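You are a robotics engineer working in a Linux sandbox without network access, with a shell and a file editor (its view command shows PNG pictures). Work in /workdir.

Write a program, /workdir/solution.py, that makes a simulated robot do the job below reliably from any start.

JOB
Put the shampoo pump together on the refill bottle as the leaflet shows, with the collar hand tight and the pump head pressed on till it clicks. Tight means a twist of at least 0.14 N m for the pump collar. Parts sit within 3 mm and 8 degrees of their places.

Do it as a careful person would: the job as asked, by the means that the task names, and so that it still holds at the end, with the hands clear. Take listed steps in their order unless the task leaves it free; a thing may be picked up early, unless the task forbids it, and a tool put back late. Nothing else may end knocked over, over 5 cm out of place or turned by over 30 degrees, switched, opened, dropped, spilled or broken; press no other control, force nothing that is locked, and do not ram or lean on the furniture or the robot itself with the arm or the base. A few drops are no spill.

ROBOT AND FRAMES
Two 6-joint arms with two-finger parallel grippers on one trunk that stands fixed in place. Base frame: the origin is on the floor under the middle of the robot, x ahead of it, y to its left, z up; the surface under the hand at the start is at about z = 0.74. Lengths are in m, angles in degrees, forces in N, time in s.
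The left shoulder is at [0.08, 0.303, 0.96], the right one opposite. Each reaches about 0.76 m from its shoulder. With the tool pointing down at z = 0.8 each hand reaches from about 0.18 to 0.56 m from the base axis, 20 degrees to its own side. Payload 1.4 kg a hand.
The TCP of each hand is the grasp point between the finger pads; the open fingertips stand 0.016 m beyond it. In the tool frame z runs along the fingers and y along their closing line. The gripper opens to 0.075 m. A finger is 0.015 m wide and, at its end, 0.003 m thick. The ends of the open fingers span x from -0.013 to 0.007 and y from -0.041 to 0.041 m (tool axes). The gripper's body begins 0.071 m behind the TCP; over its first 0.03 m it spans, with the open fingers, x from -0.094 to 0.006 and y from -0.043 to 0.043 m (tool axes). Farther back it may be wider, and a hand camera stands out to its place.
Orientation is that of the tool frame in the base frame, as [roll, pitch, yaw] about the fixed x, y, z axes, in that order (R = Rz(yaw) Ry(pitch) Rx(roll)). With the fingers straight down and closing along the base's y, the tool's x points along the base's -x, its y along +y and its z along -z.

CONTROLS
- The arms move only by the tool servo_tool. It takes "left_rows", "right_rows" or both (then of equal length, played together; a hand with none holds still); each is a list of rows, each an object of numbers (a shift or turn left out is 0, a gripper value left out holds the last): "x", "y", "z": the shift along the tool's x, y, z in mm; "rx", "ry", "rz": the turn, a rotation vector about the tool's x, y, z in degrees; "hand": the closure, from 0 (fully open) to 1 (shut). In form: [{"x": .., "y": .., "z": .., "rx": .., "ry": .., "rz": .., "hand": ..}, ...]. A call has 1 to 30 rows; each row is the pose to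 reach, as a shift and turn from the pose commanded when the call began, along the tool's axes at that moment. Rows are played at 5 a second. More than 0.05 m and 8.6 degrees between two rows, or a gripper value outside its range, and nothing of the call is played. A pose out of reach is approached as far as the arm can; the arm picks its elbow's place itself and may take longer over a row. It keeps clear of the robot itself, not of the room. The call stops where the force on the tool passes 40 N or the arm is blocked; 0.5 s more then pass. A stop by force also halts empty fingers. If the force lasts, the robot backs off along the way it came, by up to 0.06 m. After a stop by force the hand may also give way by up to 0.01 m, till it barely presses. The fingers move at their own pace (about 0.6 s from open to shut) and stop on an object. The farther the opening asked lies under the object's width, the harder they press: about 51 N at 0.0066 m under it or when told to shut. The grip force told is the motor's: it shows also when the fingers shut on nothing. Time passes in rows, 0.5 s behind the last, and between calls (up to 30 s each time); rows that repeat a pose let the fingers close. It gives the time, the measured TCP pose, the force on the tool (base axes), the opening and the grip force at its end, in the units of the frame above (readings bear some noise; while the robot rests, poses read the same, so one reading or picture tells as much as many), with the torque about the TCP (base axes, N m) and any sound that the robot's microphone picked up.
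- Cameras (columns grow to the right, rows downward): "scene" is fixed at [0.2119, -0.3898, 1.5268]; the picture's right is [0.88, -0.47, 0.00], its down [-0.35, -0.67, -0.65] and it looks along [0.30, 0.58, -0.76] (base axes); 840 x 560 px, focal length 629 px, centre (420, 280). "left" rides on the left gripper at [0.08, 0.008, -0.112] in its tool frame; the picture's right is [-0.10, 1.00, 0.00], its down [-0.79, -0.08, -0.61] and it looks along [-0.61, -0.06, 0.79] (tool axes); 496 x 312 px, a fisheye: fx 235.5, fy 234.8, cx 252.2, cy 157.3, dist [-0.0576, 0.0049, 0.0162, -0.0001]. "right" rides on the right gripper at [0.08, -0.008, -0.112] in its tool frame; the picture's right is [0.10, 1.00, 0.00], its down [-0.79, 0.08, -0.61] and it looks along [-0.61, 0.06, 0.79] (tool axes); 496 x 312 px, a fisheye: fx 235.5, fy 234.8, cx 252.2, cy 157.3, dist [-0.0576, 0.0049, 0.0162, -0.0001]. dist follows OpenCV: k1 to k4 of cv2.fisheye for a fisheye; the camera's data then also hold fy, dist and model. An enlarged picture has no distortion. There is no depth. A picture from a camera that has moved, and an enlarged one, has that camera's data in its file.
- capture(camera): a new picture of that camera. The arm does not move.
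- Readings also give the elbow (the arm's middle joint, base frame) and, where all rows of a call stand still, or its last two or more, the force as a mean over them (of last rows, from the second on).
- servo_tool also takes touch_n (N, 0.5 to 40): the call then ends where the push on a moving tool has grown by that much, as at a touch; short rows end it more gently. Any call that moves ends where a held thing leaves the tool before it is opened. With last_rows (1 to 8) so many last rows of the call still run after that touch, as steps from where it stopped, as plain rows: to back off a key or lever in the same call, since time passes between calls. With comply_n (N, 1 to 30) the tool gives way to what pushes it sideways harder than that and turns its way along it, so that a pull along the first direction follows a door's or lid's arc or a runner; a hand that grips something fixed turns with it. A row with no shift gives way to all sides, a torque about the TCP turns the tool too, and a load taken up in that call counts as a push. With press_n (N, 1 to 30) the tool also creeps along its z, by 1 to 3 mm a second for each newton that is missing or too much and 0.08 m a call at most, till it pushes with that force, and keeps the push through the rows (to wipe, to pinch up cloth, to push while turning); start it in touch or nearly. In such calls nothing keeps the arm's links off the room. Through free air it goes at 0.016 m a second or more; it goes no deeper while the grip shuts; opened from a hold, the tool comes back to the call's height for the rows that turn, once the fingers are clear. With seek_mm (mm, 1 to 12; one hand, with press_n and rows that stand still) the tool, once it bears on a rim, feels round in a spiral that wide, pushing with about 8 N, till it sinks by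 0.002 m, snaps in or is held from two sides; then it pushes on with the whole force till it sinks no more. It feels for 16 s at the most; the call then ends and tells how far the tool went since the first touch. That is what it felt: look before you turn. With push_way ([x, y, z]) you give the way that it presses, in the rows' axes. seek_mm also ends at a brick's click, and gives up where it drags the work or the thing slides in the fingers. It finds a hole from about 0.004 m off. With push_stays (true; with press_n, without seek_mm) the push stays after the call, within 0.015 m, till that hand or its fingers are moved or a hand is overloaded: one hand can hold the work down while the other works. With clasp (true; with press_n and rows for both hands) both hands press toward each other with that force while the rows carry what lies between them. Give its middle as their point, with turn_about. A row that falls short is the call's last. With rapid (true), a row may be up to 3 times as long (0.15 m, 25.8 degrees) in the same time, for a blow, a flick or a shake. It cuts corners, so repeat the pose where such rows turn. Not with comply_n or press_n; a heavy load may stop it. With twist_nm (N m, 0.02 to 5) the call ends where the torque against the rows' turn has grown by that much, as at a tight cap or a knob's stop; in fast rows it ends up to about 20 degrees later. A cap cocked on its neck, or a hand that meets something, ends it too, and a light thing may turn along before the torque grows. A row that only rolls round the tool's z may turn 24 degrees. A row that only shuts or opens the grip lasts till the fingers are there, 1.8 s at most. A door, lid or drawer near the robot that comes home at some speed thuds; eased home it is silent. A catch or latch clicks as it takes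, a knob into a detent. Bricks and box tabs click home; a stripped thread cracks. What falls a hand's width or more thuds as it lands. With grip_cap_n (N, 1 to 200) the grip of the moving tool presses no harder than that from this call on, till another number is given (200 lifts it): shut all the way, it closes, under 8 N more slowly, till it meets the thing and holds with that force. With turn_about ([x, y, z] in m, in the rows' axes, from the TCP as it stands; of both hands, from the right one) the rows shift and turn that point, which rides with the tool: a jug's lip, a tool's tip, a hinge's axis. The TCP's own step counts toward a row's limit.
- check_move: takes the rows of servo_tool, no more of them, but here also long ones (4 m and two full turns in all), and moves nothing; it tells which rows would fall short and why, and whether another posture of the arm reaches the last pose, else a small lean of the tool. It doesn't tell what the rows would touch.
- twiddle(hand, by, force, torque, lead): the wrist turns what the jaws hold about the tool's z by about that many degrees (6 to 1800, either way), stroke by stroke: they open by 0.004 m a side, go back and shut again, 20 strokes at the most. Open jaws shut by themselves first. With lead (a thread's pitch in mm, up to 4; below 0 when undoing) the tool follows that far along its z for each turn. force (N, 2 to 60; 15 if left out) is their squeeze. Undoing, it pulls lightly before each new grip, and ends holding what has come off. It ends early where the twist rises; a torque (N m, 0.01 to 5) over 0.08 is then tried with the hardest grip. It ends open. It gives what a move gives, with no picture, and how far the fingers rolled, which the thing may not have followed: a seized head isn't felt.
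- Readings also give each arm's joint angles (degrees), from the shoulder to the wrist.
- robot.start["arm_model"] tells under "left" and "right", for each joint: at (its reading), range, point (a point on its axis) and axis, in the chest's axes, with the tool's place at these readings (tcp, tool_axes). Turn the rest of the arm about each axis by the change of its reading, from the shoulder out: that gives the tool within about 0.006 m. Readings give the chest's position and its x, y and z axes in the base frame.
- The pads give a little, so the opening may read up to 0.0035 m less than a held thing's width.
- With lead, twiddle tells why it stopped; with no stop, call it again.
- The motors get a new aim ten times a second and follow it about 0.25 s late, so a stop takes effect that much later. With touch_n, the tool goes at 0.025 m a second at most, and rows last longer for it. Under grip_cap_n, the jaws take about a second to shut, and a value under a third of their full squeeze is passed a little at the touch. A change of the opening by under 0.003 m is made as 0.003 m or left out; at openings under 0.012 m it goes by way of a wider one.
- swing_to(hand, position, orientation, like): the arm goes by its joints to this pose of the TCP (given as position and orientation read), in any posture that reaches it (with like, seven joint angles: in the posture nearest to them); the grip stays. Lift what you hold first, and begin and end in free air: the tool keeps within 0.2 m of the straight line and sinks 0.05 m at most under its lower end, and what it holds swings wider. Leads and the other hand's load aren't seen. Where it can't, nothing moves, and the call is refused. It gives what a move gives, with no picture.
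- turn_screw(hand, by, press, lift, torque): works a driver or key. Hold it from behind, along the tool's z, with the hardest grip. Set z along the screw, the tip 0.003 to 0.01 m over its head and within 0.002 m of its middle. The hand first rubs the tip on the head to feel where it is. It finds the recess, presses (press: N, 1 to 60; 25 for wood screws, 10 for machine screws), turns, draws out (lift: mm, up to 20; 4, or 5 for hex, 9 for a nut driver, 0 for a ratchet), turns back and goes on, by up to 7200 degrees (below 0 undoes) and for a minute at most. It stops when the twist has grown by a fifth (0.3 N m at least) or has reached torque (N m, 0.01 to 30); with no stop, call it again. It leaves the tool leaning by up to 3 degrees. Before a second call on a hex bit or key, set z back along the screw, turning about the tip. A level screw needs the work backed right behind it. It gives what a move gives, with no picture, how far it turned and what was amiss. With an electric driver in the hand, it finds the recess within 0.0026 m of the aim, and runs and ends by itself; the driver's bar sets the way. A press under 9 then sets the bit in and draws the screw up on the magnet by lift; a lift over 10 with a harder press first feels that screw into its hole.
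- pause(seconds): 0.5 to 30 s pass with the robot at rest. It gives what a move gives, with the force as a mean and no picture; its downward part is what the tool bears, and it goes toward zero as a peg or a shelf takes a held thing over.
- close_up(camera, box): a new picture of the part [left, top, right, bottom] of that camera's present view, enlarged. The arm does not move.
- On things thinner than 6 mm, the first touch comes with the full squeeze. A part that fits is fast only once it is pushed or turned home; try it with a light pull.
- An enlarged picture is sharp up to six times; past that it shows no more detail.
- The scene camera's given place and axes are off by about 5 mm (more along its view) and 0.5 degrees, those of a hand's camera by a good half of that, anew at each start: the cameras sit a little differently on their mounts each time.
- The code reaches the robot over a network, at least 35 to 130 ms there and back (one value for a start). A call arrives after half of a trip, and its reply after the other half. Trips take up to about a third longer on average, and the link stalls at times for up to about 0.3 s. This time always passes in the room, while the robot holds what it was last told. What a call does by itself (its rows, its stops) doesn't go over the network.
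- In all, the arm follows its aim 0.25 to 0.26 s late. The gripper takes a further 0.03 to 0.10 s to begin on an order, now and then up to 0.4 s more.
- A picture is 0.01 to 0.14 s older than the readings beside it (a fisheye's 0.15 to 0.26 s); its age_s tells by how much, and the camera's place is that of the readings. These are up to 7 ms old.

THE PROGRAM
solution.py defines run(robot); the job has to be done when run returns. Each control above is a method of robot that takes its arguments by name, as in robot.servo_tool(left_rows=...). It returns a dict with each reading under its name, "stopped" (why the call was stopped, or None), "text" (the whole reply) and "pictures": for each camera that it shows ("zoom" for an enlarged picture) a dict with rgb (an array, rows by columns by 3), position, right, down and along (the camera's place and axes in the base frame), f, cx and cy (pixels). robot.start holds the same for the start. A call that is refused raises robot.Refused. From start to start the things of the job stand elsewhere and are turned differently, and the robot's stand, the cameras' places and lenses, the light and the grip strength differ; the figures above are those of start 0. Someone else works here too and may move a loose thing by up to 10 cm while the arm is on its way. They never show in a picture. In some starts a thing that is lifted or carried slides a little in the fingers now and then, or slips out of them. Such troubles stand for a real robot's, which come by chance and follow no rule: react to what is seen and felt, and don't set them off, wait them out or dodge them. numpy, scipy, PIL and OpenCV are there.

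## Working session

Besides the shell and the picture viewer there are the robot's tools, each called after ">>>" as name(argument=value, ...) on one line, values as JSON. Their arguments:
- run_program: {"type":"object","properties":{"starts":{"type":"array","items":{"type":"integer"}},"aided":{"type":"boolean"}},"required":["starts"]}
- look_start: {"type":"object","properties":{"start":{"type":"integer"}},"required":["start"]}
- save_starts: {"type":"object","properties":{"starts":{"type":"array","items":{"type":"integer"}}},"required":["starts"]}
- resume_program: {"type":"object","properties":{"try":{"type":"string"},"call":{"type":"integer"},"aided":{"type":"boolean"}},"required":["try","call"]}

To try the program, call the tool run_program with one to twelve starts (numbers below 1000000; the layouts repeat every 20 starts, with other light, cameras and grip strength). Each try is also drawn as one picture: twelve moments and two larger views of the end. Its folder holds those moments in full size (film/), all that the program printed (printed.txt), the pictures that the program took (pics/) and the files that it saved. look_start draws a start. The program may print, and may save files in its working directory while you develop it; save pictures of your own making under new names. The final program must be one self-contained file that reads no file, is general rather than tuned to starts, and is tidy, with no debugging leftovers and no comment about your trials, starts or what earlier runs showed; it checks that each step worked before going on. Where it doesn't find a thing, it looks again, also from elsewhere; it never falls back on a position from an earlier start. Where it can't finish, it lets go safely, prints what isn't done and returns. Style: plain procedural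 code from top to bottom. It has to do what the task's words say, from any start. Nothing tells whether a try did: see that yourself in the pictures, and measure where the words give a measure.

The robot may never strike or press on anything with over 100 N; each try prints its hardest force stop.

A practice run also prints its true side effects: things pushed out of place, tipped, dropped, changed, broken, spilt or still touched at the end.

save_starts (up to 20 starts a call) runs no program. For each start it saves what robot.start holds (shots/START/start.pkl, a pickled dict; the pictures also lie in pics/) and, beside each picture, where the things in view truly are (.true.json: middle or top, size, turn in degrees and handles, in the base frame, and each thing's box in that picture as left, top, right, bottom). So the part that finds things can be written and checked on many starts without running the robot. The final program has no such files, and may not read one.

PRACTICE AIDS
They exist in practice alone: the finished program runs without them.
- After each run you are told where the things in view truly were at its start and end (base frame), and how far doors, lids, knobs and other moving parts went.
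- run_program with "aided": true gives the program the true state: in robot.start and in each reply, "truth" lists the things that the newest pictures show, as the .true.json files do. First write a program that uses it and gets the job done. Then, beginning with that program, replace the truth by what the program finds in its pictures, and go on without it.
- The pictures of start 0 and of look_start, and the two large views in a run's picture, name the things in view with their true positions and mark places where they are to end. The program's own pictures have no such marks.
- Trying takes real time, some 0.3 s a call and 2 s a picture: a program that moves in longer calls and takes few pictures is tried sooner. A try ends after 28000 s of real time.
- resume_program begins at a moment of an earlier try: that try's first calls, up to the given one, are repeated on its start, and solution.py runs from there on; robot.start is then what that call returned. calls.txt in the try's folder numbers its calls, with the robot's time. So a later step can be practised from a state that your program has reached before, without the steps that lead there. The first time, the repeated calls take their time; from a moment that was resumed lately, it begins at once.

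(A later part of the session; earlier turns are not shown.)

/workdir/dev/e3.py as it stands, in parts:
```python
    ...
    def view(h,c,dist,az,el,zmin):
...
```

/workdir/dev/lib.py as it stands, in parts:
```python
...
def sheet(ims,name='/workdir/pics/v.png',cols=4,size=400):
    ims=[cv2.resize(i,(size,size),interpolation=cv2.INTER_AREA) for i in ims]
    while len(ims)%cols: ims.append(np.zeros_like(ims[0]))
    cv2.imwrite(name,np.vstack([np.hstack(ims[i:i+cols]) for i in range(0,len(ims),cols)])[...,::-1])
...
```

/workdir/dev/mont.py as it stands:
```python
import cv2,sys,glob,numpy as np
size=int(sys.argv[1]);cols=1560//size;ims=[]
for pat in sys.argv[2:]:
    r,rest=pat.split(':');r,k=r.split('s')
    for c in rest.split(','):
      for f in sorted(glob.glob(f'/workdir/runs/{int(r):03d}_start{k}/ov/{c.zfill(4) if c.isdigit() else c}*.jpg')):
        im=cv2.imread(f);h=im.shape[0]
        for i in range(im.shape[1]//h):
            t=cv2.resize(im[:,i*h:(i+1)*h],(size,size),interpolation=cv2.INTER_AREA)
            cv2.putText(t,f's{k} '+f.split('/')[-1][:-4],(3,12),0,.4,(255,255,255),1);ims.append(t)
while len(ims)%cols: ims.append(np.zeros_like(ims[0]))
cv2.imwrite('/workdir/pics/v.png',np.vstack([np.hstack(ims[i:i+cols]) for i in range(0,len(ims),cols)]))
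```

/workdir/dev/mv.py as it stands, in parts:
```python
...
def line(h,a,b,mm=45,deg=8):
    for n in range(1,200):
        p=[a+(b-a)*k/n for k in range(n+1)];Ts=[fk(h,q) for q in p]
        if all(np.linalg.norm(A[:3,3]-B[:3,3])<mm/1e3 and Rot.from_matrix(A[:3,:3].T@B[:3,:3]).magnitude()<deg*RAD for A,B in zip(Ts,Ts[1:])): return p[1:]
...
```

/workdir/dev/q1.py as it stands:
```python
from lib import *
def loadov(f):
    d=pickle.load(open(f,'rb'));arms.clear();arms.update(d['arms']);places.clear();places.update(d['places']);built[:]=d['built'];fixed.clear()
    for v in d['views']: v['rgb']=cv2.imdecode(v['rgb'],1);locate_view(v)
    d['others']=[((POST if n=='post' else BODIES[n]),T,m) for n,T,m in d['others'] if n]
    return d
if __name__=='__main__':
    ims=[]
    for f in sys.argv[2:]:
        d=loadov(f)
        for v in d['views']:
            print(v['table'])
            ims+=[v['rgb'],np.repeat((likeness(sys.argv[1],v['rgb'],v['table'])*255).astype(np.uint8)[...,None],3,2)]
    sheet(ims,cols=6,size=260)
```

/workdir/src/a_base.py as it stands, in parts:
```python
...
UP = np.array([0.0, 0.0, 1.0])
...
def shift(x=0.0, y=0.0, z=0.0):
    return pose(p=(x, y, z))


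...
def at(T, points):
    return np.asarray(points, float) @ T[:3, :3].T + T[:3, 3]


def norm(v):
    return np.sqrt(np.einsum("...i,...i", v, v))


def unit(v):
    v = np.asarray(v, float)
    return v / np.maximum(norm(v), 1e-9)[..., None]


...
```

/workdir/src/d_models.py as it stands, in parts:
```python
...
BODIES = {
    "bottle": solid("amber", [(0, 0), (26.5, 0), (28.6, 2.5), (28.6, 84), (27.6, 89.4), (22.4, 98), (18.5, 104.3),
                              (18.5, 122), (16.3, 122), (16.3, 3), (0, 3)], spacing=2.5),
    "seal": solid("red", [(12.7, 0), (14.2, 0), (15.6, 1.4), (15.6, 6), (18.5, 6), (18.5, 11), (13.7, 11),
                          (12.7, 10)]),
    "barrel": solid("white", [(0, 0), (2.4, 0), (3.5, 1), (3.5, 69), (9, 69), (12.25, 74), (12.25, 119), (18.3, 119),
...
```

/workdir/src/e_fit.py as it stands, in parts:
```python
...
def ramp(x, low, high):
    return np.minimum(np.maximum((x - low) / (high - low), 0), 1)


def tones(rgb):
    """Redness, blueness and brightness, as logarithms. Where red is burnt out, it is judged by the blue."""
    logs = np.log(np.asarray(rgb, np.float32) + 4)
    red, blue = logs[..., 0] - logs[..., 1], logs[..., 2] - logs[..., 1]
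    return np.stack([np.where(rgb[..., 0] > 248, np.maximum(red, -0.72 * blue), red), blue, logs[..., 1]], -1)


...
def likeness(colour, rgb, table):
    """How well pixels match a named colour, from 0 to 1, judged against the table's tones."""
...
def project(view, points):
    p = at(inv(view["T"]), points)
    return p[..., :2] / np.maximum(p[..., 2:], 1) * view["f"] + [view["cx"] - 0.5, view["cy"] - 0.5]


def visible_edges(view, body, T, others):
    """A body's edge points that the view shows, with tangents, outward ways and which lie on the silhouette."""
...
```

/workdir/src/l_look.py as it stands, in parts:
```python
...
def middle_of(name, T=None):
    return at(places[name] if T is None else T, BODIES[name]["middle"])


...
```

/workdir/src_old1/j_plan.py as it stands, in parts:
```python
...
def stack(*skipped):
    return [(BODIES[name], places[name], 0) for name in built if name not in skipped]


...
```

View /workdir/pics/v.png

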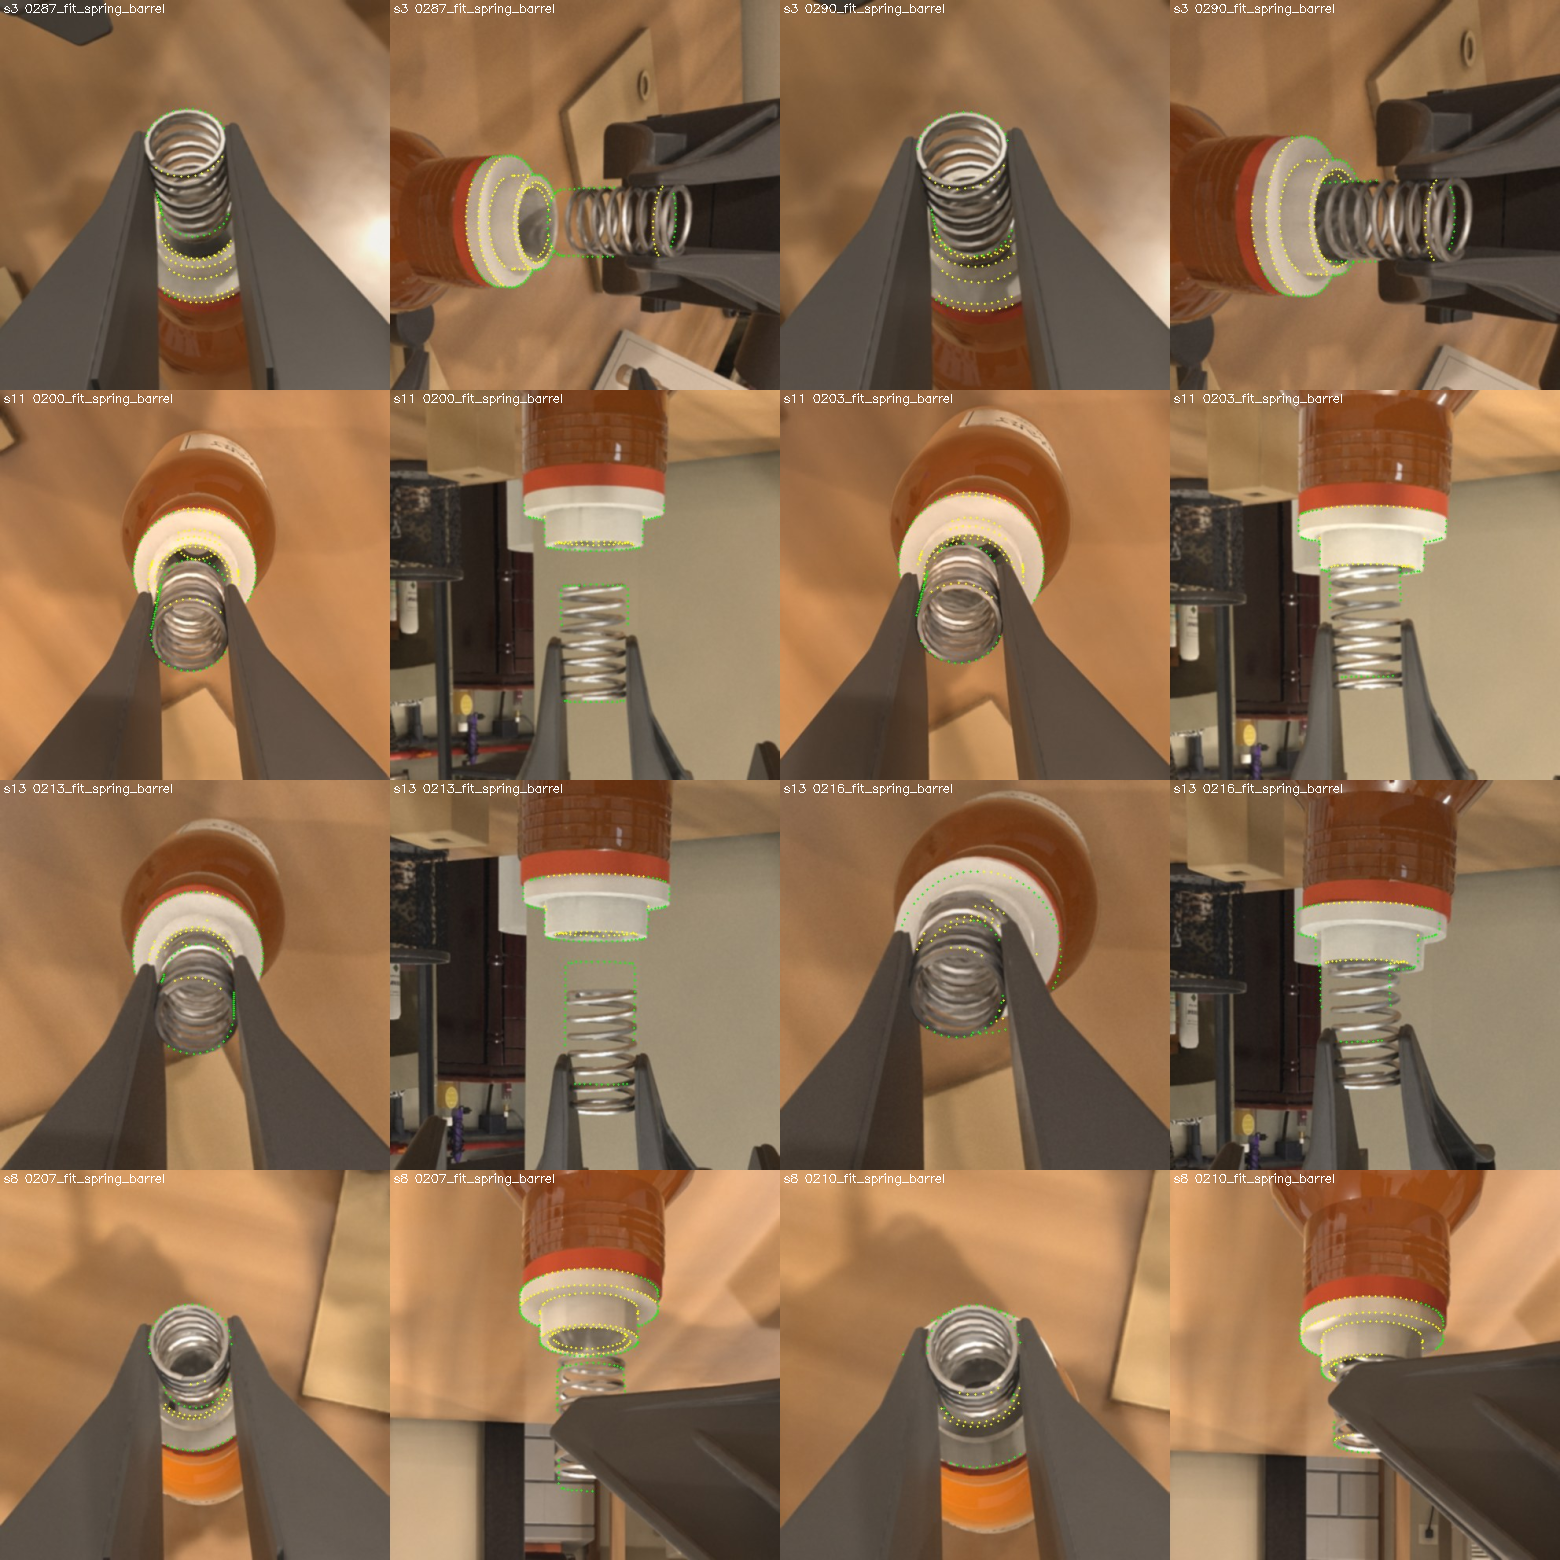

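```bash
cd /workdir/dev && ls ../runs/013_start7/ov | grep spring | grep pkl | tr '\n' ' '; cat > r3.py <<'E'
from q1 import *
def wires(view,point):
    scale=view['f']/norm(point-view['T'][:3,3])
    def brush(mm):
        n=2*int(mm*scale/2+.5)+1
        return cv2.getStructuringElement(cv2.MORPH_ELLIPSE,(n,n))
    t=tones(view['rgb'])-view['table']
    pic=np.ascontiguousarray(np.stack([t[...,2],2*(t[...,1]-t[...,0])],-1))
    thin=norm(cv2.morphologyEx(pic,cv2.MORPH_CLOSE,brush(3))-cv2.morphologyEx(pic,cv2.MORPH_OPEN,brush(3)))
    a=ramp(thin,.1,.5)*likeness('grey',view['rgb'],view['table'])
    return ramp(thin,.1,.5),a,cv2.morphologyEx(a,cv2.MORPH_CLOSE,brush(5))
ims=[]
for f in sys.argv[1:]:
    r,c=f.split(':')
    f=glob.glob(f'../runs/013_start{r}/ov/{int(c):04d}*.pkl')[0]
    d=loadov(f)
    T=d['result'][0]['spring'] if 'guesses' in d else d['result']
    for v in d['views'][:2]:
        p=middle_of('spring',T);u=project(v,p);s=int(32*v['f']/norm(p-v['T'][:3,3]))
        def crop(i): return cv2.getRectSubPix(i,(2*s,2*s),tuple(u.astype(float)))
        g=lambda a:np.repeat((a*255).astype(np.uint8)[...,None],3,2)
        w=wires(v,p)
        ims+=[crop(v['rgb']),crop(g(likeness('white',v['rgb'],v['table']))),crop(g(w[0])),crop(g(w[2]))]
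sheet(ims,cols=8,size=195)
E
python3 r3.py 3:287 11:200 13:213 8:207 3:265 3:271 8:190 11:183 13:189 13:216
```

```text
0240_fit_spring.pkl 0242_fit_spring.pkl 0259_find_spring.pkl 0263_fit_spring.pkl 0279_find_spring.pkl 0283_fit_spring.pkl 0299_find_spring.pkl 0303_fit_spring.pkl 0319_find_spring.pkl 0323_fit_spring.pkl 
```

View /workdir/pics/v.png

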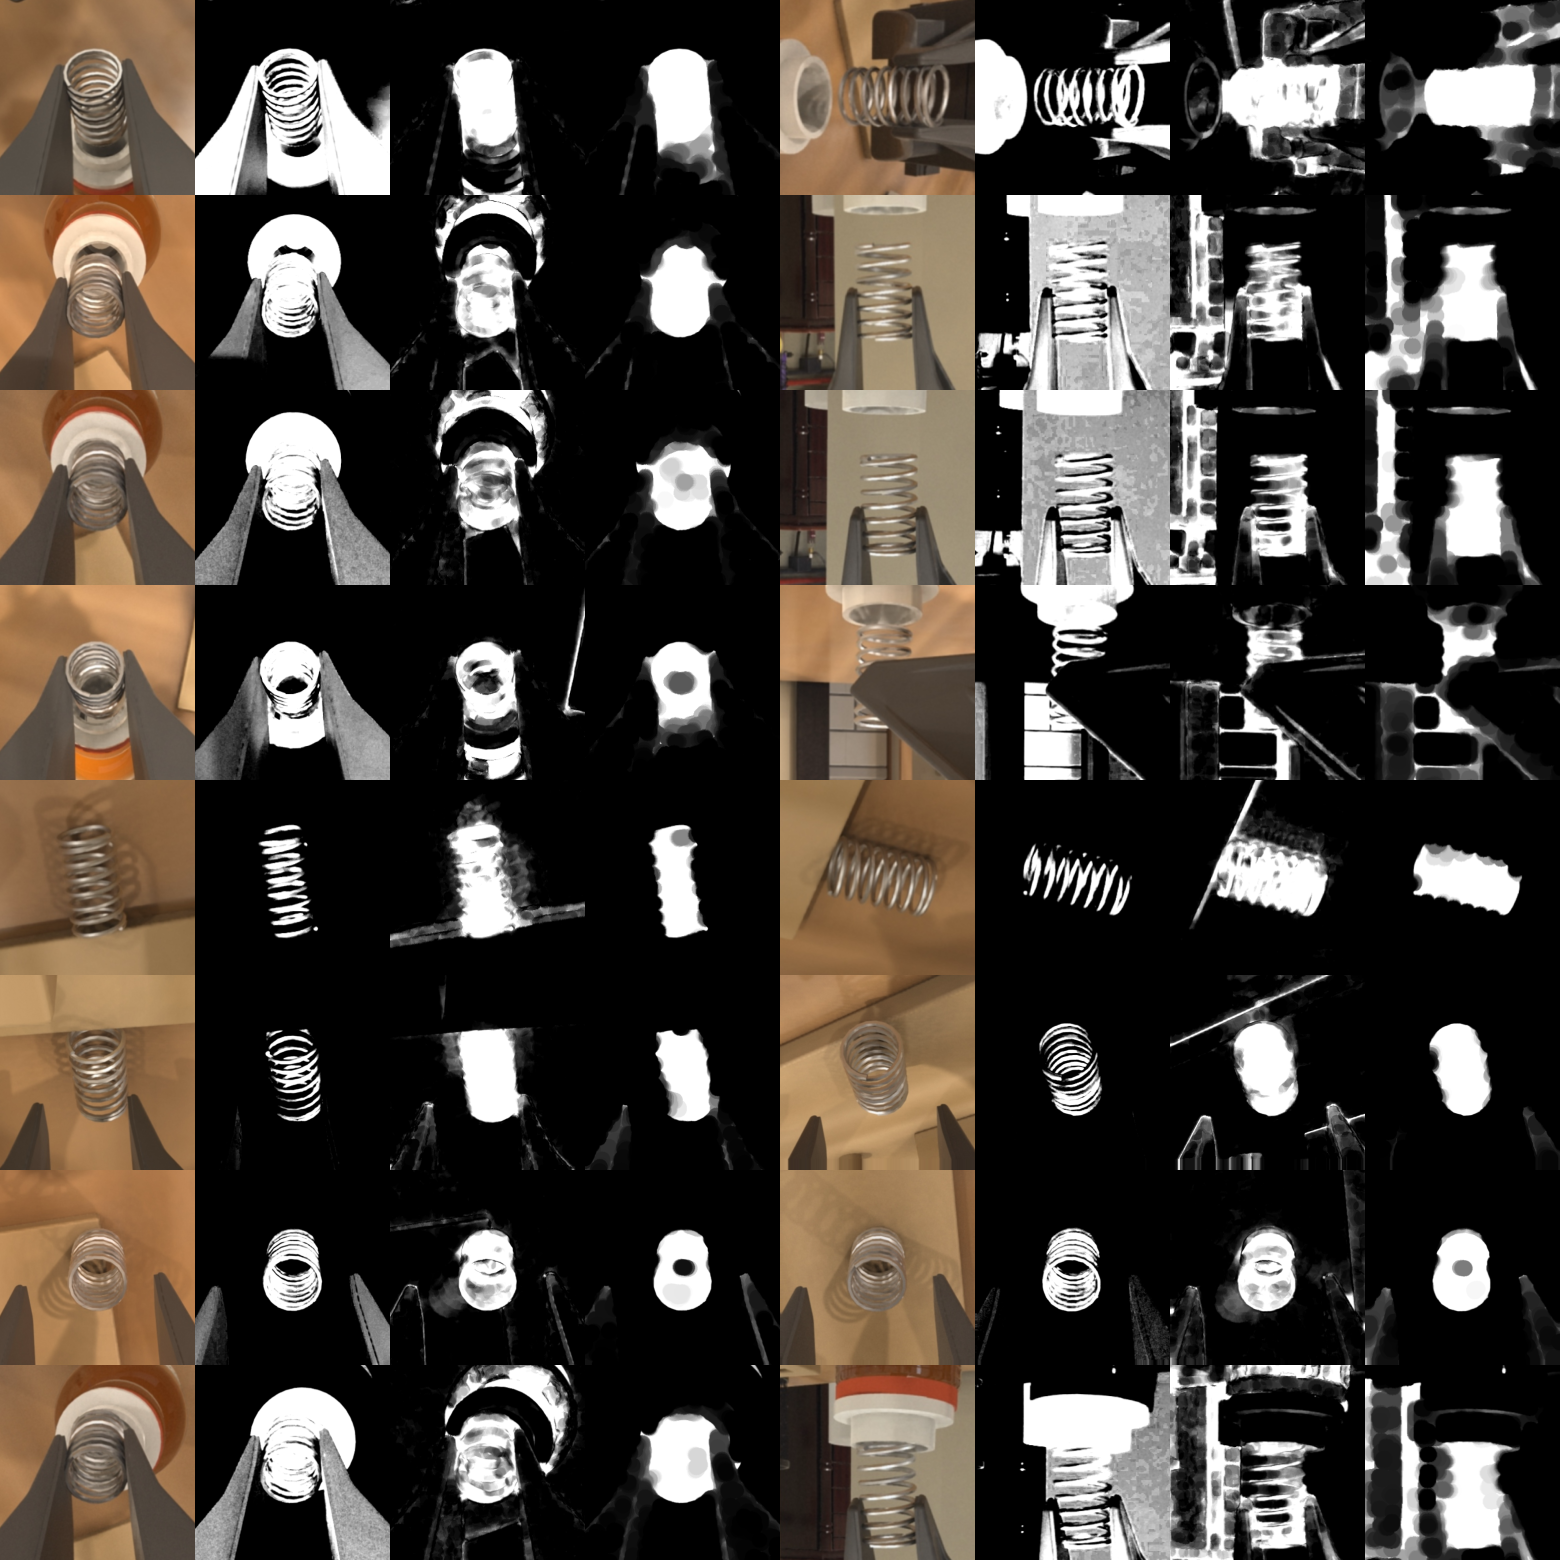

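```bash
cd /workdir/dev && grep -E "spring|PROBLEM" ../runs/013_start7/log.txt | cut -c1-200 | head -40; cat > r3.py <<'E'
from q1 import *
def coils(view,T):
    middle=at(T,BODIES['spring']['middle'])
    way=unit(project(view,middle+T[:3,2])-project(view,middle))*view['f']/norm(middle-view['T'][:3,3])
    def stroke(mm):
        half=(way*mm/2).round().astype(int);n=abs(half).max()
        return cv2.line(np.zeros((2*n+1,2*n+1),np.uint8),n-half,n+half,1)
    t=tones(view['rgb'])
    pic=np.stack([t[...,2],2*(t[...,1]-t[...,0])],-1)
    thin=norm(cv2.morphologyEx(pic,cv2.MORPH_CLOSE,stroke(3.5))-cv2.morphologyEx(pic,cv2.MORPH_OPEN,stroke(3.5)))
    g=likeness('grey',view['rgb'],view['table'])
    a=ramp(thin,.08,.4)*(0.25+0.75*g)
    return ramp(thin,.1,.5),a,cv2.morphologyEx(a,cv2.MORPH_CLOSE,stroke(7))
ims=[]
for f in sys.argv[1:]:
    r,c=f.split(':')
    f=glob.glob(f'../runs/013_start{r}/ov/{int(c):04d}*.pkl')[0]
    d=loadov(f)
    T=d['result'][0]['spring'] if 'guesses' in d else d['result']
    for v in d['views'][:2]:
        p=middle_of('spring',T);u=project(v,p);s=int(32*v['f']/norm(p-v['T'][:3,3]))
        def crop(i): return cv2.getRectSubPix(i,(2*s,2*s),tuple(u.astype(float)))
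        g=lambda a:np.repeat((a*255).astype(np.uint8)[...,None],3,2)
        w=coils(v,T)
        ims+=[crop(v['rgb']),crop(g(w[0])),crop(g(w[1])),crop(g(w[2]))]
sheet(ims,cols=8,size=195)
E
python3 r3.py 3:287 11:200 13:213 8:207 3:265 3:271 8:190 11:183 7:240 7:242 7:263
```

```text
82 55s   candidate spring <[602.2 323.4 741.7] z[-0.22  0.16  0.96] y-83> 0.20 <[607.6 323.5 747.5] z[-0.64  0.27  0.72] y-88> 0.66
82 55s   candidate spring <[610.1 321.6 754.7] z[-0.83  0.54  0.17] y72> 0.21 <[611.1 323.5 752.8] z[-0.9   0.35  0.26] y89> 0.33
82 55s   candidate spring <[620.6 325.9 746.3] z[-0.98 -0.11  0.17] y-105> 0.20 <[619.1 324.3 746.6] z[-0.99 -0.    0.16] y-109> 0.51
82 55s found spring <[607.6 323.5 747.5] z[-0.64  0.27  0.72] y-88> 0.66
82 55s level [ 2.36 -0.3  -0.29] {bottle: -1.27, collar: -0.07, piston: 0.19, seal: -0.12, barrel: -1.98, head: -0.23, spring: 2.45, ball: 0.26}
82 55s survey errors {valve board: [ 3.82 -0.83 -0.  ], plunger board: [ 0.28 -0.88 -0.  ], bottle: [ 0.18 -1.3  -1.1 ], collar: [-0.26 -0.28 -0.15], piston: [ 0.19 -0.47  0.22], seal: [ 0.1  -0.05  0
100 130s PROBLEM the seal is not where it was
237 406s grasp spring 7.55 [left, <[-1.8  1.8 32.7] z[ 0.24 -0.24 -0.94] y-45>, 17.80, 24.80]
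240 412s refit spring 0.69 [-3.69 -1.87 -0.42  2.21  0.85  1.64]
242 415s refit spring 0 [0. 0. 0. 0. 0. 0.]
242 415s PROBLEM the spring is not where it was
259 449s   candidate spring <[609.3 320.7 737. ] z[0. 0. 1.] y-93> 0.31 <[611.5 318.1 739.4] z[-0.17  0.28  0.95] y-95> 0.47
259 449s   candidate spring <[592.3 314.3 745.9] z[0.92 0.39 0.01] y112> 0.33 <[589.6 318.  748.3] z[ 0.97  0.23 -0.01] y105> 0.51
259 449s found spring <[589.6 318.  748.3] z[ 0.97  0.23 -0.01] y105> 0.51
259 449s    TRUTH spring [605. 318. 749.] tilt 90 yaw -78.00 z [-3. 20.] age 0 err [-0.54 -1.41 -0.87] tilt 90.72 
260 456s grasp spring -99 None
260 456s grasp spring 4.53 [left, <[-5.5 -1.5 31.3] z[ 0.62  0.17 -0.77] y15>, 17.80, 28.80]
263 466s refit spring 0 [0. 0. 0. 0. 0. 0.]
263 466s PROBLEM the spring is not where it was
279 500s   candidate spring <[611.8 326.2 740.1] z[-0.21 -0.28  0.94] y-101> 0.30 <[612.8 325.2 744.6] z[-0.28 -0.26  0.93] y-101> 0.31
279 500s   candidate spring <[617.8 328.3 745.9] z[-0.92 -0.39  0.07] y-135> 0.39 <[619.5 325.4 745.6] z[-0.97 -0.24  0.01] y-94> 0.50
279 500s found spring <[619.5 325.4 745.6] z[-0.97 -0.24  0.01] y-94> 0.50
279 500s    TRUTH spring [605. 318. 749.] tilt 90 yaw -78.00 z [-3. 20.] age 0 err [ 0.35 -0.93 -3.26] tilt 89.37 
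280 506s grasp spring -99 None
280 506s grasp spring 4.59 [left, <[-5.7  0.  31.3] z[ 0.64 -0.   -0.77] y-0>, 17.80, 28.80]
283 516s refit spring 0 [0. 0. 0. 0. 0. 0.]
283 516s PROBLEM the spring is not where it was
299 550s   candidate spring <[611.3 326.  740.6] z[-0.22 -0.34  0.91] y-115> 0.29 <[613.1 325.1 744.1] z[-0.3  -0.31  0.9 ] y-115> 0.33
299 550s   candidate spring <[619.3 326.5 745.7] z[-0.95 -0.3   0.09] y-99> 0.38 <[619.8 325.3 745.6] z[-0.98 -0.22  0.01] y-80> 0.52
299 550s found spring <[619.8 325.3 745.6] z[-0.98 -0.22  0.01] y-80> 0.52
299 550s    TRUTH spring [605. 318. 749.] tilt 90 yaw -78.00 z [-3. 20.] age 0 err [ 0.58 -0.75 -3.32] tilt 89.53 
300 556s grasp spring -99 None
300 556s grasp spring 3.79 [left, <[-6.8  1.8 30.2] z[ 0.74 -0.2  -0.64] y-15>, 17.80, 24.80]
303 565s refit spring 0 [0. 0. 0. 0. 0. 0.]
303 565s PROBLEM the spring is not where it was
319 600s   candidate spring <[599.5 321.2 737. ] z[0. 0. 1.] y67> 0.30 <[595.2 319.7 733.5] z[0.22 0.06 0.97] y68> 0.28
319 600s   candidate spring <[618.8 329.1 745.8] z[-0.9  -0.43  0.09] y-81> 0.39 <[619.6 325.5 745.5] z[-0.97 -0.24  0.02] y-80> 0.49
319 600s found spring <[619.6 325.5 745.5] z[-0.97 -0.24  0.02] y-80> 0.49
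319 600s    TRUTH spring [605. 318. 749.] tilt 90 yaw -78.00 z [-3. 20.] age 0 err [ 0.48 -0.88 -3.22] tilt 88.76 
320 607s grasp spring -99 None
```

View /workdir/pics/v.png

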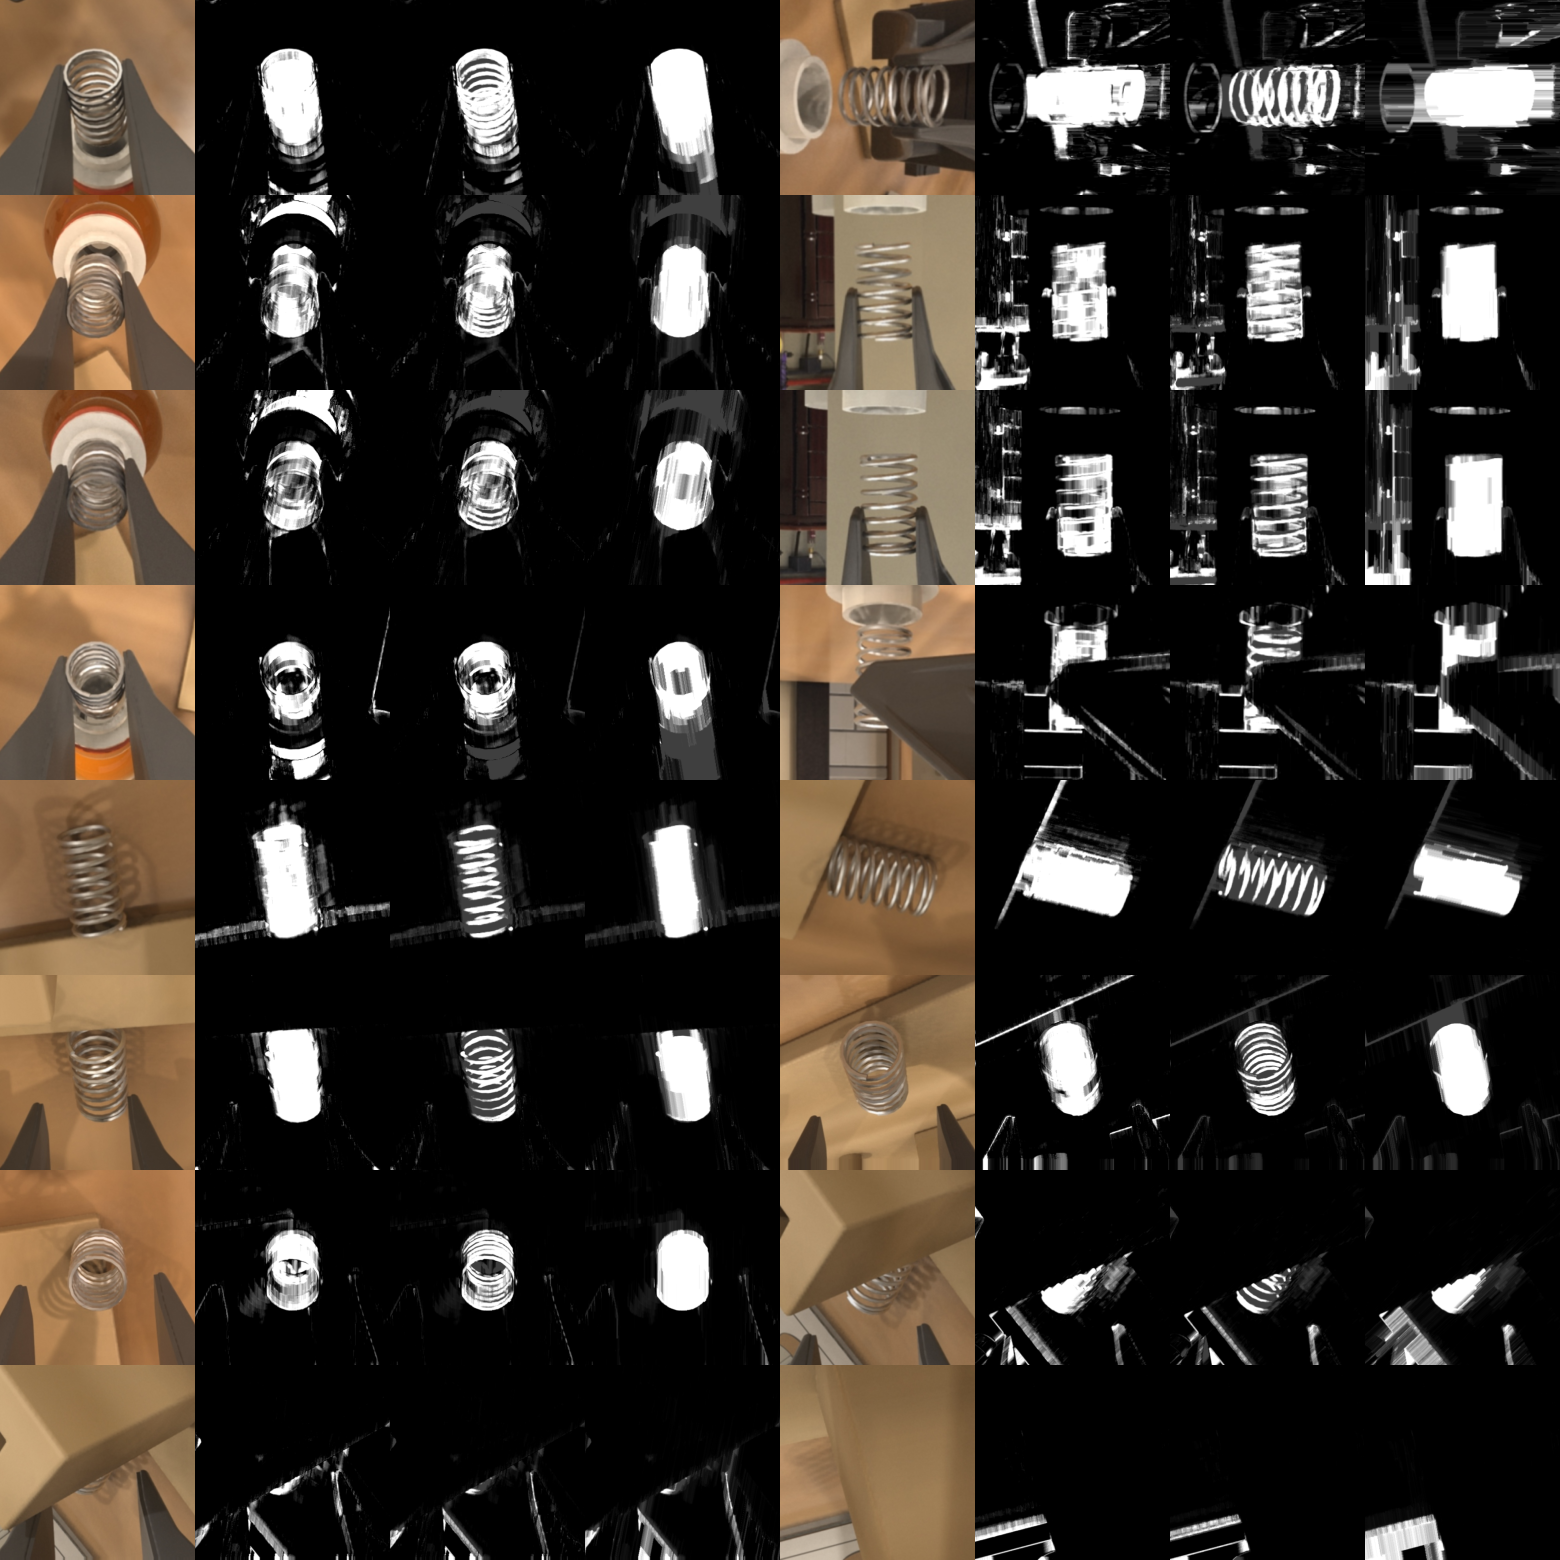

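```bash
cd /workdir && awk '$1>=95 && $1<=135' runs/013_start7/log.txt | grep -v candidate | cut -c1-200; for k in 3 6 11 13; do echo == $k; grep -A14 "grasp collar" runs/013_start$k/log.txt | head -30 | cut -c1-200; done; cat runs/013_start7/printed.txt
```

```text
96 118s refit bottle 0.58 [ 0.5   1.67  0.13 -0.    0.    0.  ]
96 118s CHECKPOINT reach
97 124s grasp seal 15.65 [left, <[ 0.3  1.  20.5] z[-0. -0. -1.] y75>, 37, 53.00]
100 130s refit seal 0.00 [-0.04  0.03 -0.   -0.    0.   -0.  ]
100 130s PROBLEM the seal is not where it was
110 146s found bottle <[379.1   5.  741.1] z[0.01 0.   1.  ] y78> 0.67
110 146s    TRUTH bottle [378.   3. 801.] tilt 0 yaw -109.00 z [  0. 122.] age 0 err [-0.94 -1.1   1.1 ] tilt 0.00 
116 162s found seal <[456.4 260.4 748.6] z[-0.04 -0.   -1.  ] y-22> 0.06
122 177s found seal <[331.5 285.8 740.6] z[-0. -0.  1.] y148> 0.77
128 190s found seal <[331.5 285.9 741. ] z[0.   0.01 1.  ] y124> 0.89
128 190s    TRUTH seal [331. 284. 745.] tilt 0 yaw 165.00 z [ 0. 11.] age 0 err [ 0.65 -0.74  1.49] tilt 0.39 
129 196s grasp seal 15.69 [left, <[ 0.9  0.5 20.5] z[-0. -0. -1.] y30>, 37, 53.00]
132 201s refit seal 0.94 [ 0.54 -0.79  0.04  0.06 -0.2   0.  ]
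134 203s refit seal 0.91 [-0.12  0.44 -0.33  0.15  0.16 -0.  ]
135 205s at grasp [-0.18 -0.58 -0.44 -0.02  0.19 -0.25]
== 3
517 876s grasp collar 15.50 [right, <[-3.2 -0.9 28.2] z[ 0.33  0.09 -0.94] y-165>, 45.80, 61.80]
520 883s refit collar 0.78 [ 1.09  3.21 -0.31  0.22 -0.21 -0.  ]
522 885s refit collar 0.77 [-0.54  0.38  0.   -0.03  0.18 -0.  ]
523 887s at grasp [ 0.59 -0.59 -1.25  0.05  0.05 -0.17]
524 889s gripped 44.30 15.40
527 901s watch True 10 [  5.09  29.4  101.09  51.46  21.96 -34.06]
529 901s measure collar {collar: 0.86, barrel: 0.84} held [ 0.14 -0.4   0.35 -1.08 -0.05 -0.19] base [-1.66  1.35 -0.31  0.    0.14 -0.  ]
529 901s   miss [ 0.13  0.89 -4.27] 0.81
532 904s measure collar {collar: 0.84, barrel: 0.91} held [-0.13  0.45 -0.06  0.96  0.36 -0.01] base [ 0.84 -0.96 -0.64 -0.03  0.12 -0.  ]
532 904s   miss [ 0.8  -2.16 -2.1 ] 1.13
537 910s measure collar {collar: 0.86, barrel: 0.88} held [-0.02  0.08 -0.08  0.02  0.01 -0.  ] base [-0.54  0.48  0.29 -0.02  0.01 -0.  ]
537 910s   miss [-0.36  0.21  1.94] 0.27
540 914s measure collar {collar: 0.80, barrel: 0.30} held [-0.01  0.18 -0.09  0.16  0.05  0.01] base [ 5.63  3.11 -2.39 -0.61 -0.3   0.  ]
540 914s PROBLEM the barrel is not where it was
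553 952s   candidate bottle <[380.9   1.6 737. ] z[0. 0. 1.] y103> 0.18 <[378.    1.1 741. ] z[0.01 0.01 1.  ] y103> 0.69
== 6
257 419s grasp collar 15.65 [right, <[ 0.1 -0.2 29.1] z[-0.09  0.15 -0.98] y120>, 45.80, 61.80]
260 424s refit collar 0.60 [ 2.31  2.02 -0.36 -0.84 -2.34 -0.18]
262 426s refit collar 0.57 [ 0.21  0.44 -0.09  0.3   0.05  0.09]
263 428s at grasp [ 0.04 -1.22 -0.92 -0.11  0.2   0.07]
264 430s gripped 44.80 19.70
267 441s watch True 17 [  2.93  32.69  97.15  54.8   21.41 -38.11]
269 441s measure collar {collar: 0.73, barrel: 0.88} held [-0.59  1.08  1.64  0.9   0.85 -0.23] base [-1.43  1.21 -1.54 -0.03  0.03  0.  ]
269 441s   miss [-0.76  0.77 -5.47] 1.41
272 443s measure collar {collar: 0.73, barrel: 0.83} held [ 0.04 -0.05 -0.17 -0.01 -0.03  0.02] base [ 0.15  0.22  0.38 -0.    0.02  0.  ]
272 443s   miss [-1.38 -0.04  0.68] 0.10
275 446s measure collar {collar: 0.66, barrel: 0.82} held [-0.01  0.16  0.08  0.34  0.07  0.05] base [ 0.13  0.44 -0.63 -0.02  0.02 -0.  ]
275 446s   miss [-0.97 -0.64 -1.32] 0.38
281 453s measure collar {collar: 0.66, barrel: 0.81} held [ 0.05 -0.16 -0.2  -0.14 -0.   -0.01] base [ 0.11  0.02  0.3  -0.01  0.01  0.  ]
281 453s   miss [0.05 0.4  2.15] 0.32
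284 457s measure collar {collar: 0.78, barrel: 0.34} held [  1.89  -3.84   0.79 -10.8   -5.35   1.36] base [ 7.01  3.11 -0.9  -0.61 -0.29  0.  ]
== 11
365 596s grasp collar 15.50 [right, <[ 3.3 -0.  28.2] z[-0.34  0.   -0.94] y-0>, 45.80, 61.80]
368 603s refit collar 0.76 [-2.43  1.76 -0.   -0.01  0.13  0.  ]
370 605s refit collar 0.80 [ 0.05  0.16  0.04 -0.   -0.   -0.  ]
371 607s at grasp [ 0.07  0.26 -0.98 -0.02 -0.06  0.13]
372 609s gripped 45.40 16.30
375 623s watch True 10 [ 23.06 -18.99 152.6  -13.96  56.68 -14.26]
377 623s measure collar {collar: 0.77, barrel: 0.73} held [-0.71 -0.26  0.16 -0.61 -0.21  0.52] base [ 1.67 -0.39 -1.   -0.01 -0.03  0.  ]
377 623s   miss [ 3.39 -3.17 -1.02] 0.51
380 624s measure collar {collar: 0.80, barrel: 0.80} held [-0.01 -0.04 -0.06 -0.03  0.08  0.05] base [ 0.09  0.    0.38  0.   -0.02 -0.  ]
380 624s   miss [ 0.62 -0.14  2.3 ] 0.46
383 627s measure collar {collar: 0.81, barrel: 0.83} held [-0.2   0.19  0.13  0.57  0.22 -0.36] base [-0.68  0.46 -0.18 -0.02 -0.02  0.  ]
383 627s   miss [-0.27 -1.08  1.34] 0.73
387 631s measure collar {collar: 0.80, barrel: 0.82} held [-0.    0.03 -0.    0.06 -0.02 -0.05] base [-0.2   0.43  0.01 -0.01 -0.01 -0.  ]
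387 631s   miss [-0.39  0.82  1.45] 0.20
390 635s measure collar {collar: 0.83, barrel: 0.35} held [-0.11 -0.02  0.07 -0.01  0.06  0.04] base [-2.27 -5.37  5.43 -0.23  0.15 -0.  ]
== 13
580 971s grasp collar 14.98 [right, <[-0.  -5.3 26.7] z[ 0.    0.64 -0.77] y-90>, 45.80, 61.80]
583 976s refit collar 0.73 [ 2.24  3.61 -0.8  -0.08 -0.24 -0.1 ]
585 978s refit collar 0.83 [ 0.37 -0.3  -0.63  0.13 -0.02 -0.03]
586 980s at grasp [-0.62  0.72 -3.08 -0.14  0.06  0.04]
587 982s gripped 45.00 15.90
590 994s watch True 9 [  4.07   3.72 141.27 -10.01  28.99   8.12]
592 994s measure collar {collar: 0.83, barrel: 0.81} held [ 0.27  0.14 -0.09  0.18 -0.44 -0.2 ] base [-0.25  2.26 -0.51 -0.04  0.15 -0.  ]
592 994s   miss [0.19 1.   2.63] 0.24
595 997s measure collar {collar: 0.89, barrel: 0.80} held [-0.09  0.01 -0.   -0.14  0.06  0.09] base [-0.08 -0.07 -0.98  0.01  0.12  0.  ]
595 997s   miss [ 1.42 -0.46  0.3 ] 0.33
599 1000s measure collar {collar: 0.89, barrel: 0.82} held [-0.07  0.03 -0.02  0.03  0.01 -0.02] base [ 0.98 -0.98  0.72  0.02  0.06 -0.  ]
599 1000s   miss [ 1.05 -1.13  1.67] 0.25
604 1006s measure collar {collar: 0.90, barrel: 0.78} held [ 0.04  0.01  0.02  0.02  0.   -0.01] base [ 0.2  -0.56 -0.21  0.01  0.04  0.  ]
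604 1006s   miss [ 0.14 -0.82  1.37] 0.14
607 1011s measure collar {collar: 0.93, barrel: 0.34} held [-2.79  0.12  0.29  0.01  5.59  0.74] base [ 6.36  3.64  2.06 -1.05  0.03  0.01]
Stopped: the spring is not where it was. Not done: put on the spring; put on the piston; put on the collar; tighten the collar; read the label; put on the head
```

```bash
cd /workdir && python3 dev/mont.py 390 "013s3:0537,0540" "013s6:0281,0284" "013s11:0387,0390" "013s13:0604,0607"
```

```text
(no output)
```

View /workdir/pics/v.png

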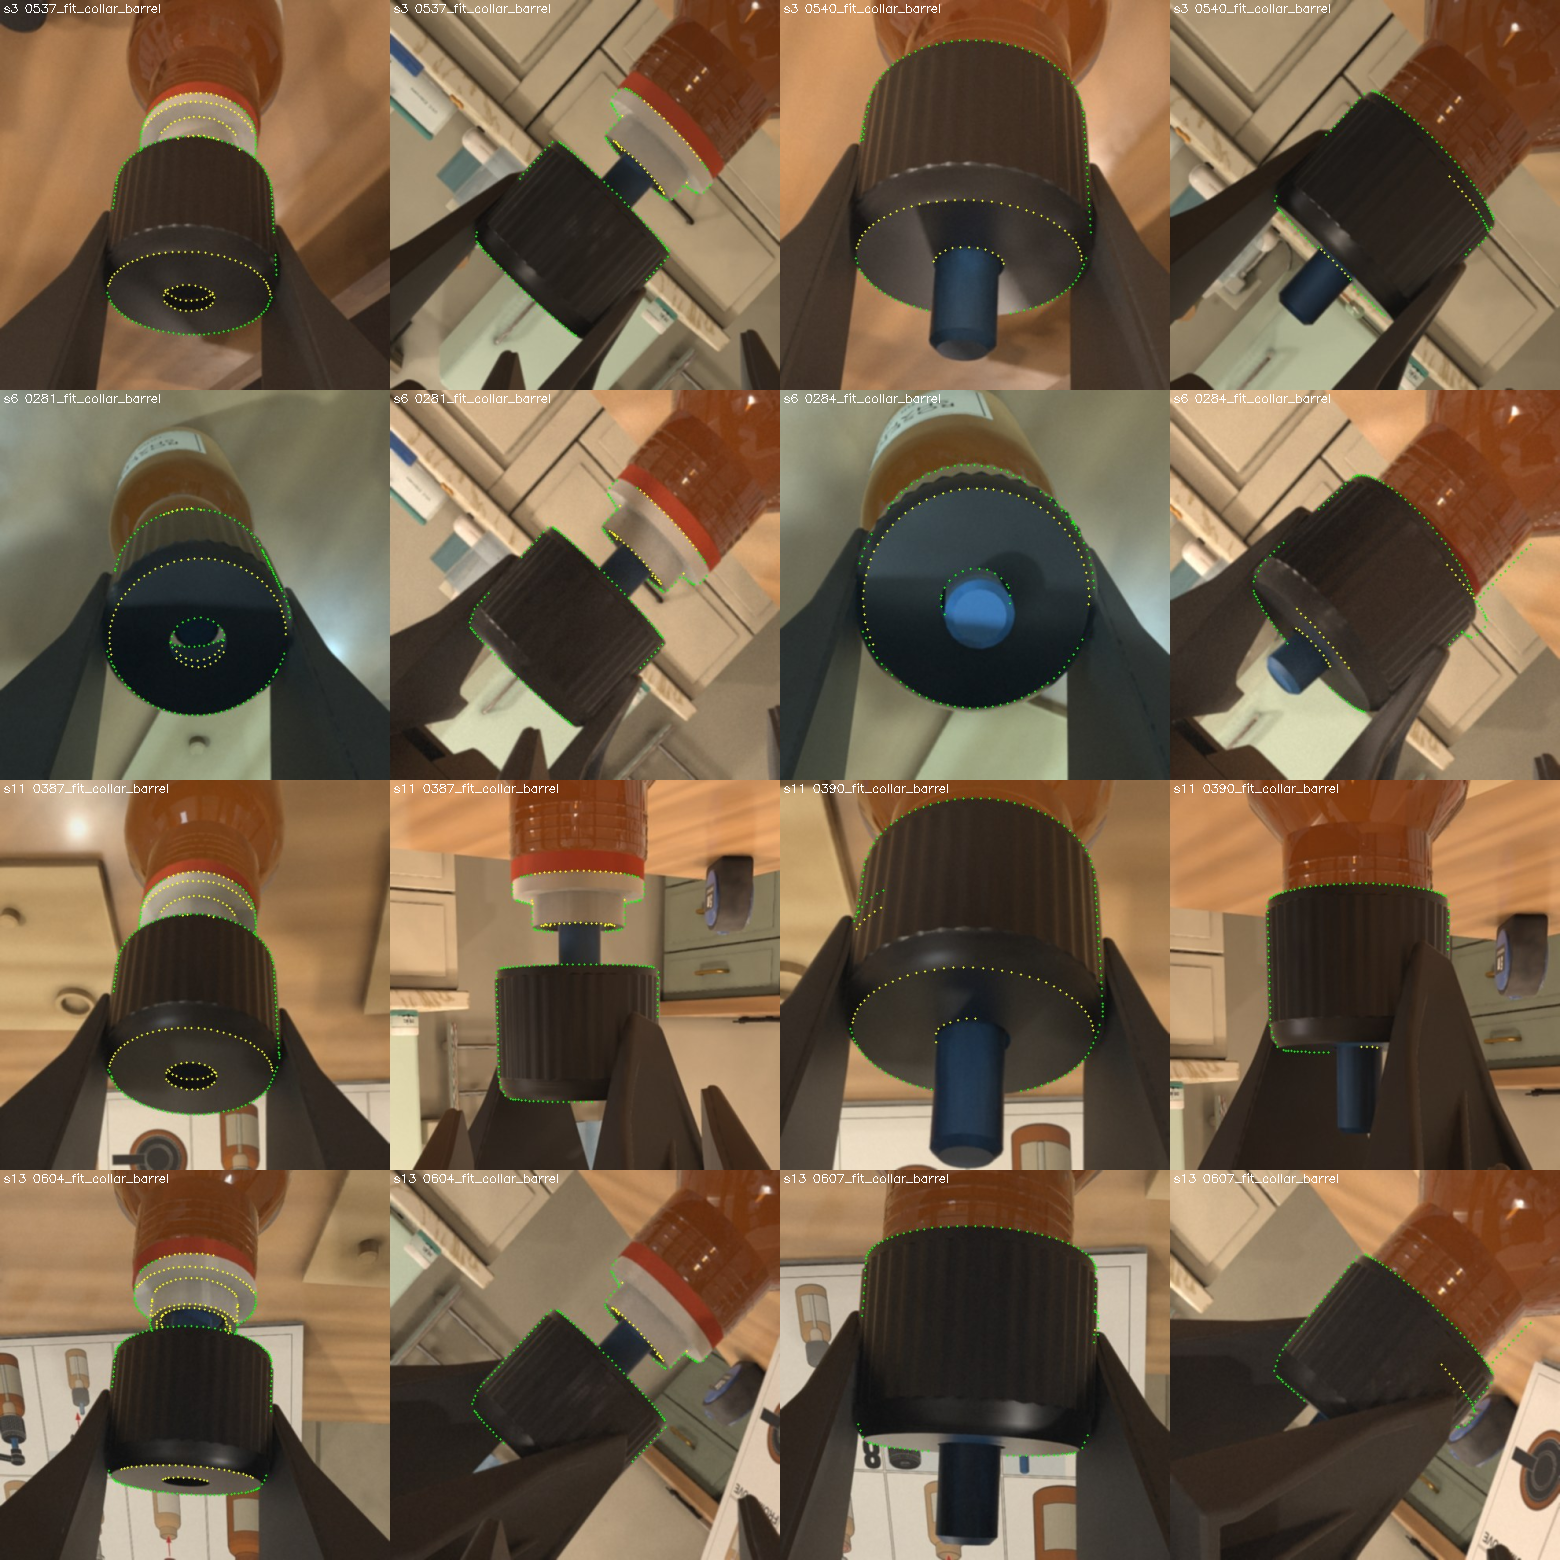

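```bash
cd /workdir/dev && cat > r4.py <<'E'
from q1 import *
# unwrap side views of the bottle in the frame of the fitted barrel
ims=[];acc=[]
fs=[f for k in (8,6,3,11,13,7) for f in sorted(glob.glob(f'../runs/013_start{k}/ov/*_fit_ball_barrel.pkl'))[:1]+sorted(glob.glob(f'../runs/013_start{k}/ov/*_fit_barrel_bottle.pkl'))[:1]]
for f in fs:
    d=loadov(f);P,S,C=d['result']
    B=shift(*(at(P['barrel'],[0,0,125])-[0,0,133]))
    for v in d['views']:
        v=dict(v,T=C[v['stand']]);eye=v['T'][:3,3];el=np.degrees(np.arctan2(eye[2]-850,norm((eye-B[:3,3])[:2])))
        if el>35: continue
        side=unit(np.cross(UP,eye-B[:3,3]))
        g=np.mgrid[145:75:-.125,-35:35:.125];pts=B[:3,3]+g[0].reshape(-1,1)*UP+g[1].reshape(-1,1)*side
        r=cv2.remap(v['rgb'],project(v,pts).reshape(*g.shape[1:],2).astype(np.float32),None,cv2.INTER_CUBIC)
        r=(255*(r/255)**.7).astype(np.uint8)
        p,t,a,free=visible_edges(v,BODIES['bottle'],B,[(BODIES['barrel'],B@shift(z=8),0),(BODIES['seal'],B@shift(z=116),0)])
        n=np.cross(UP,side);k=((B[:3,3]-eye)@n)/((p-eye)@n);q=eye+(p-eye)*k[:,None]-B[:3,3]
        for x in q: cv2.circle(r,(int((x@side+35)*8),int((145-x[2])*8)),2,(0,255,0),-1)
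        cv2.putText(r,'%s el %.0f'%(f[11:30],el),(5,20),0,.6,(255,255,255),2)
        ims.append(r)
print(len(ims));sheet(ims[:9],cols=3,size=520)
E
python3 r4.py
```

```text
8
```

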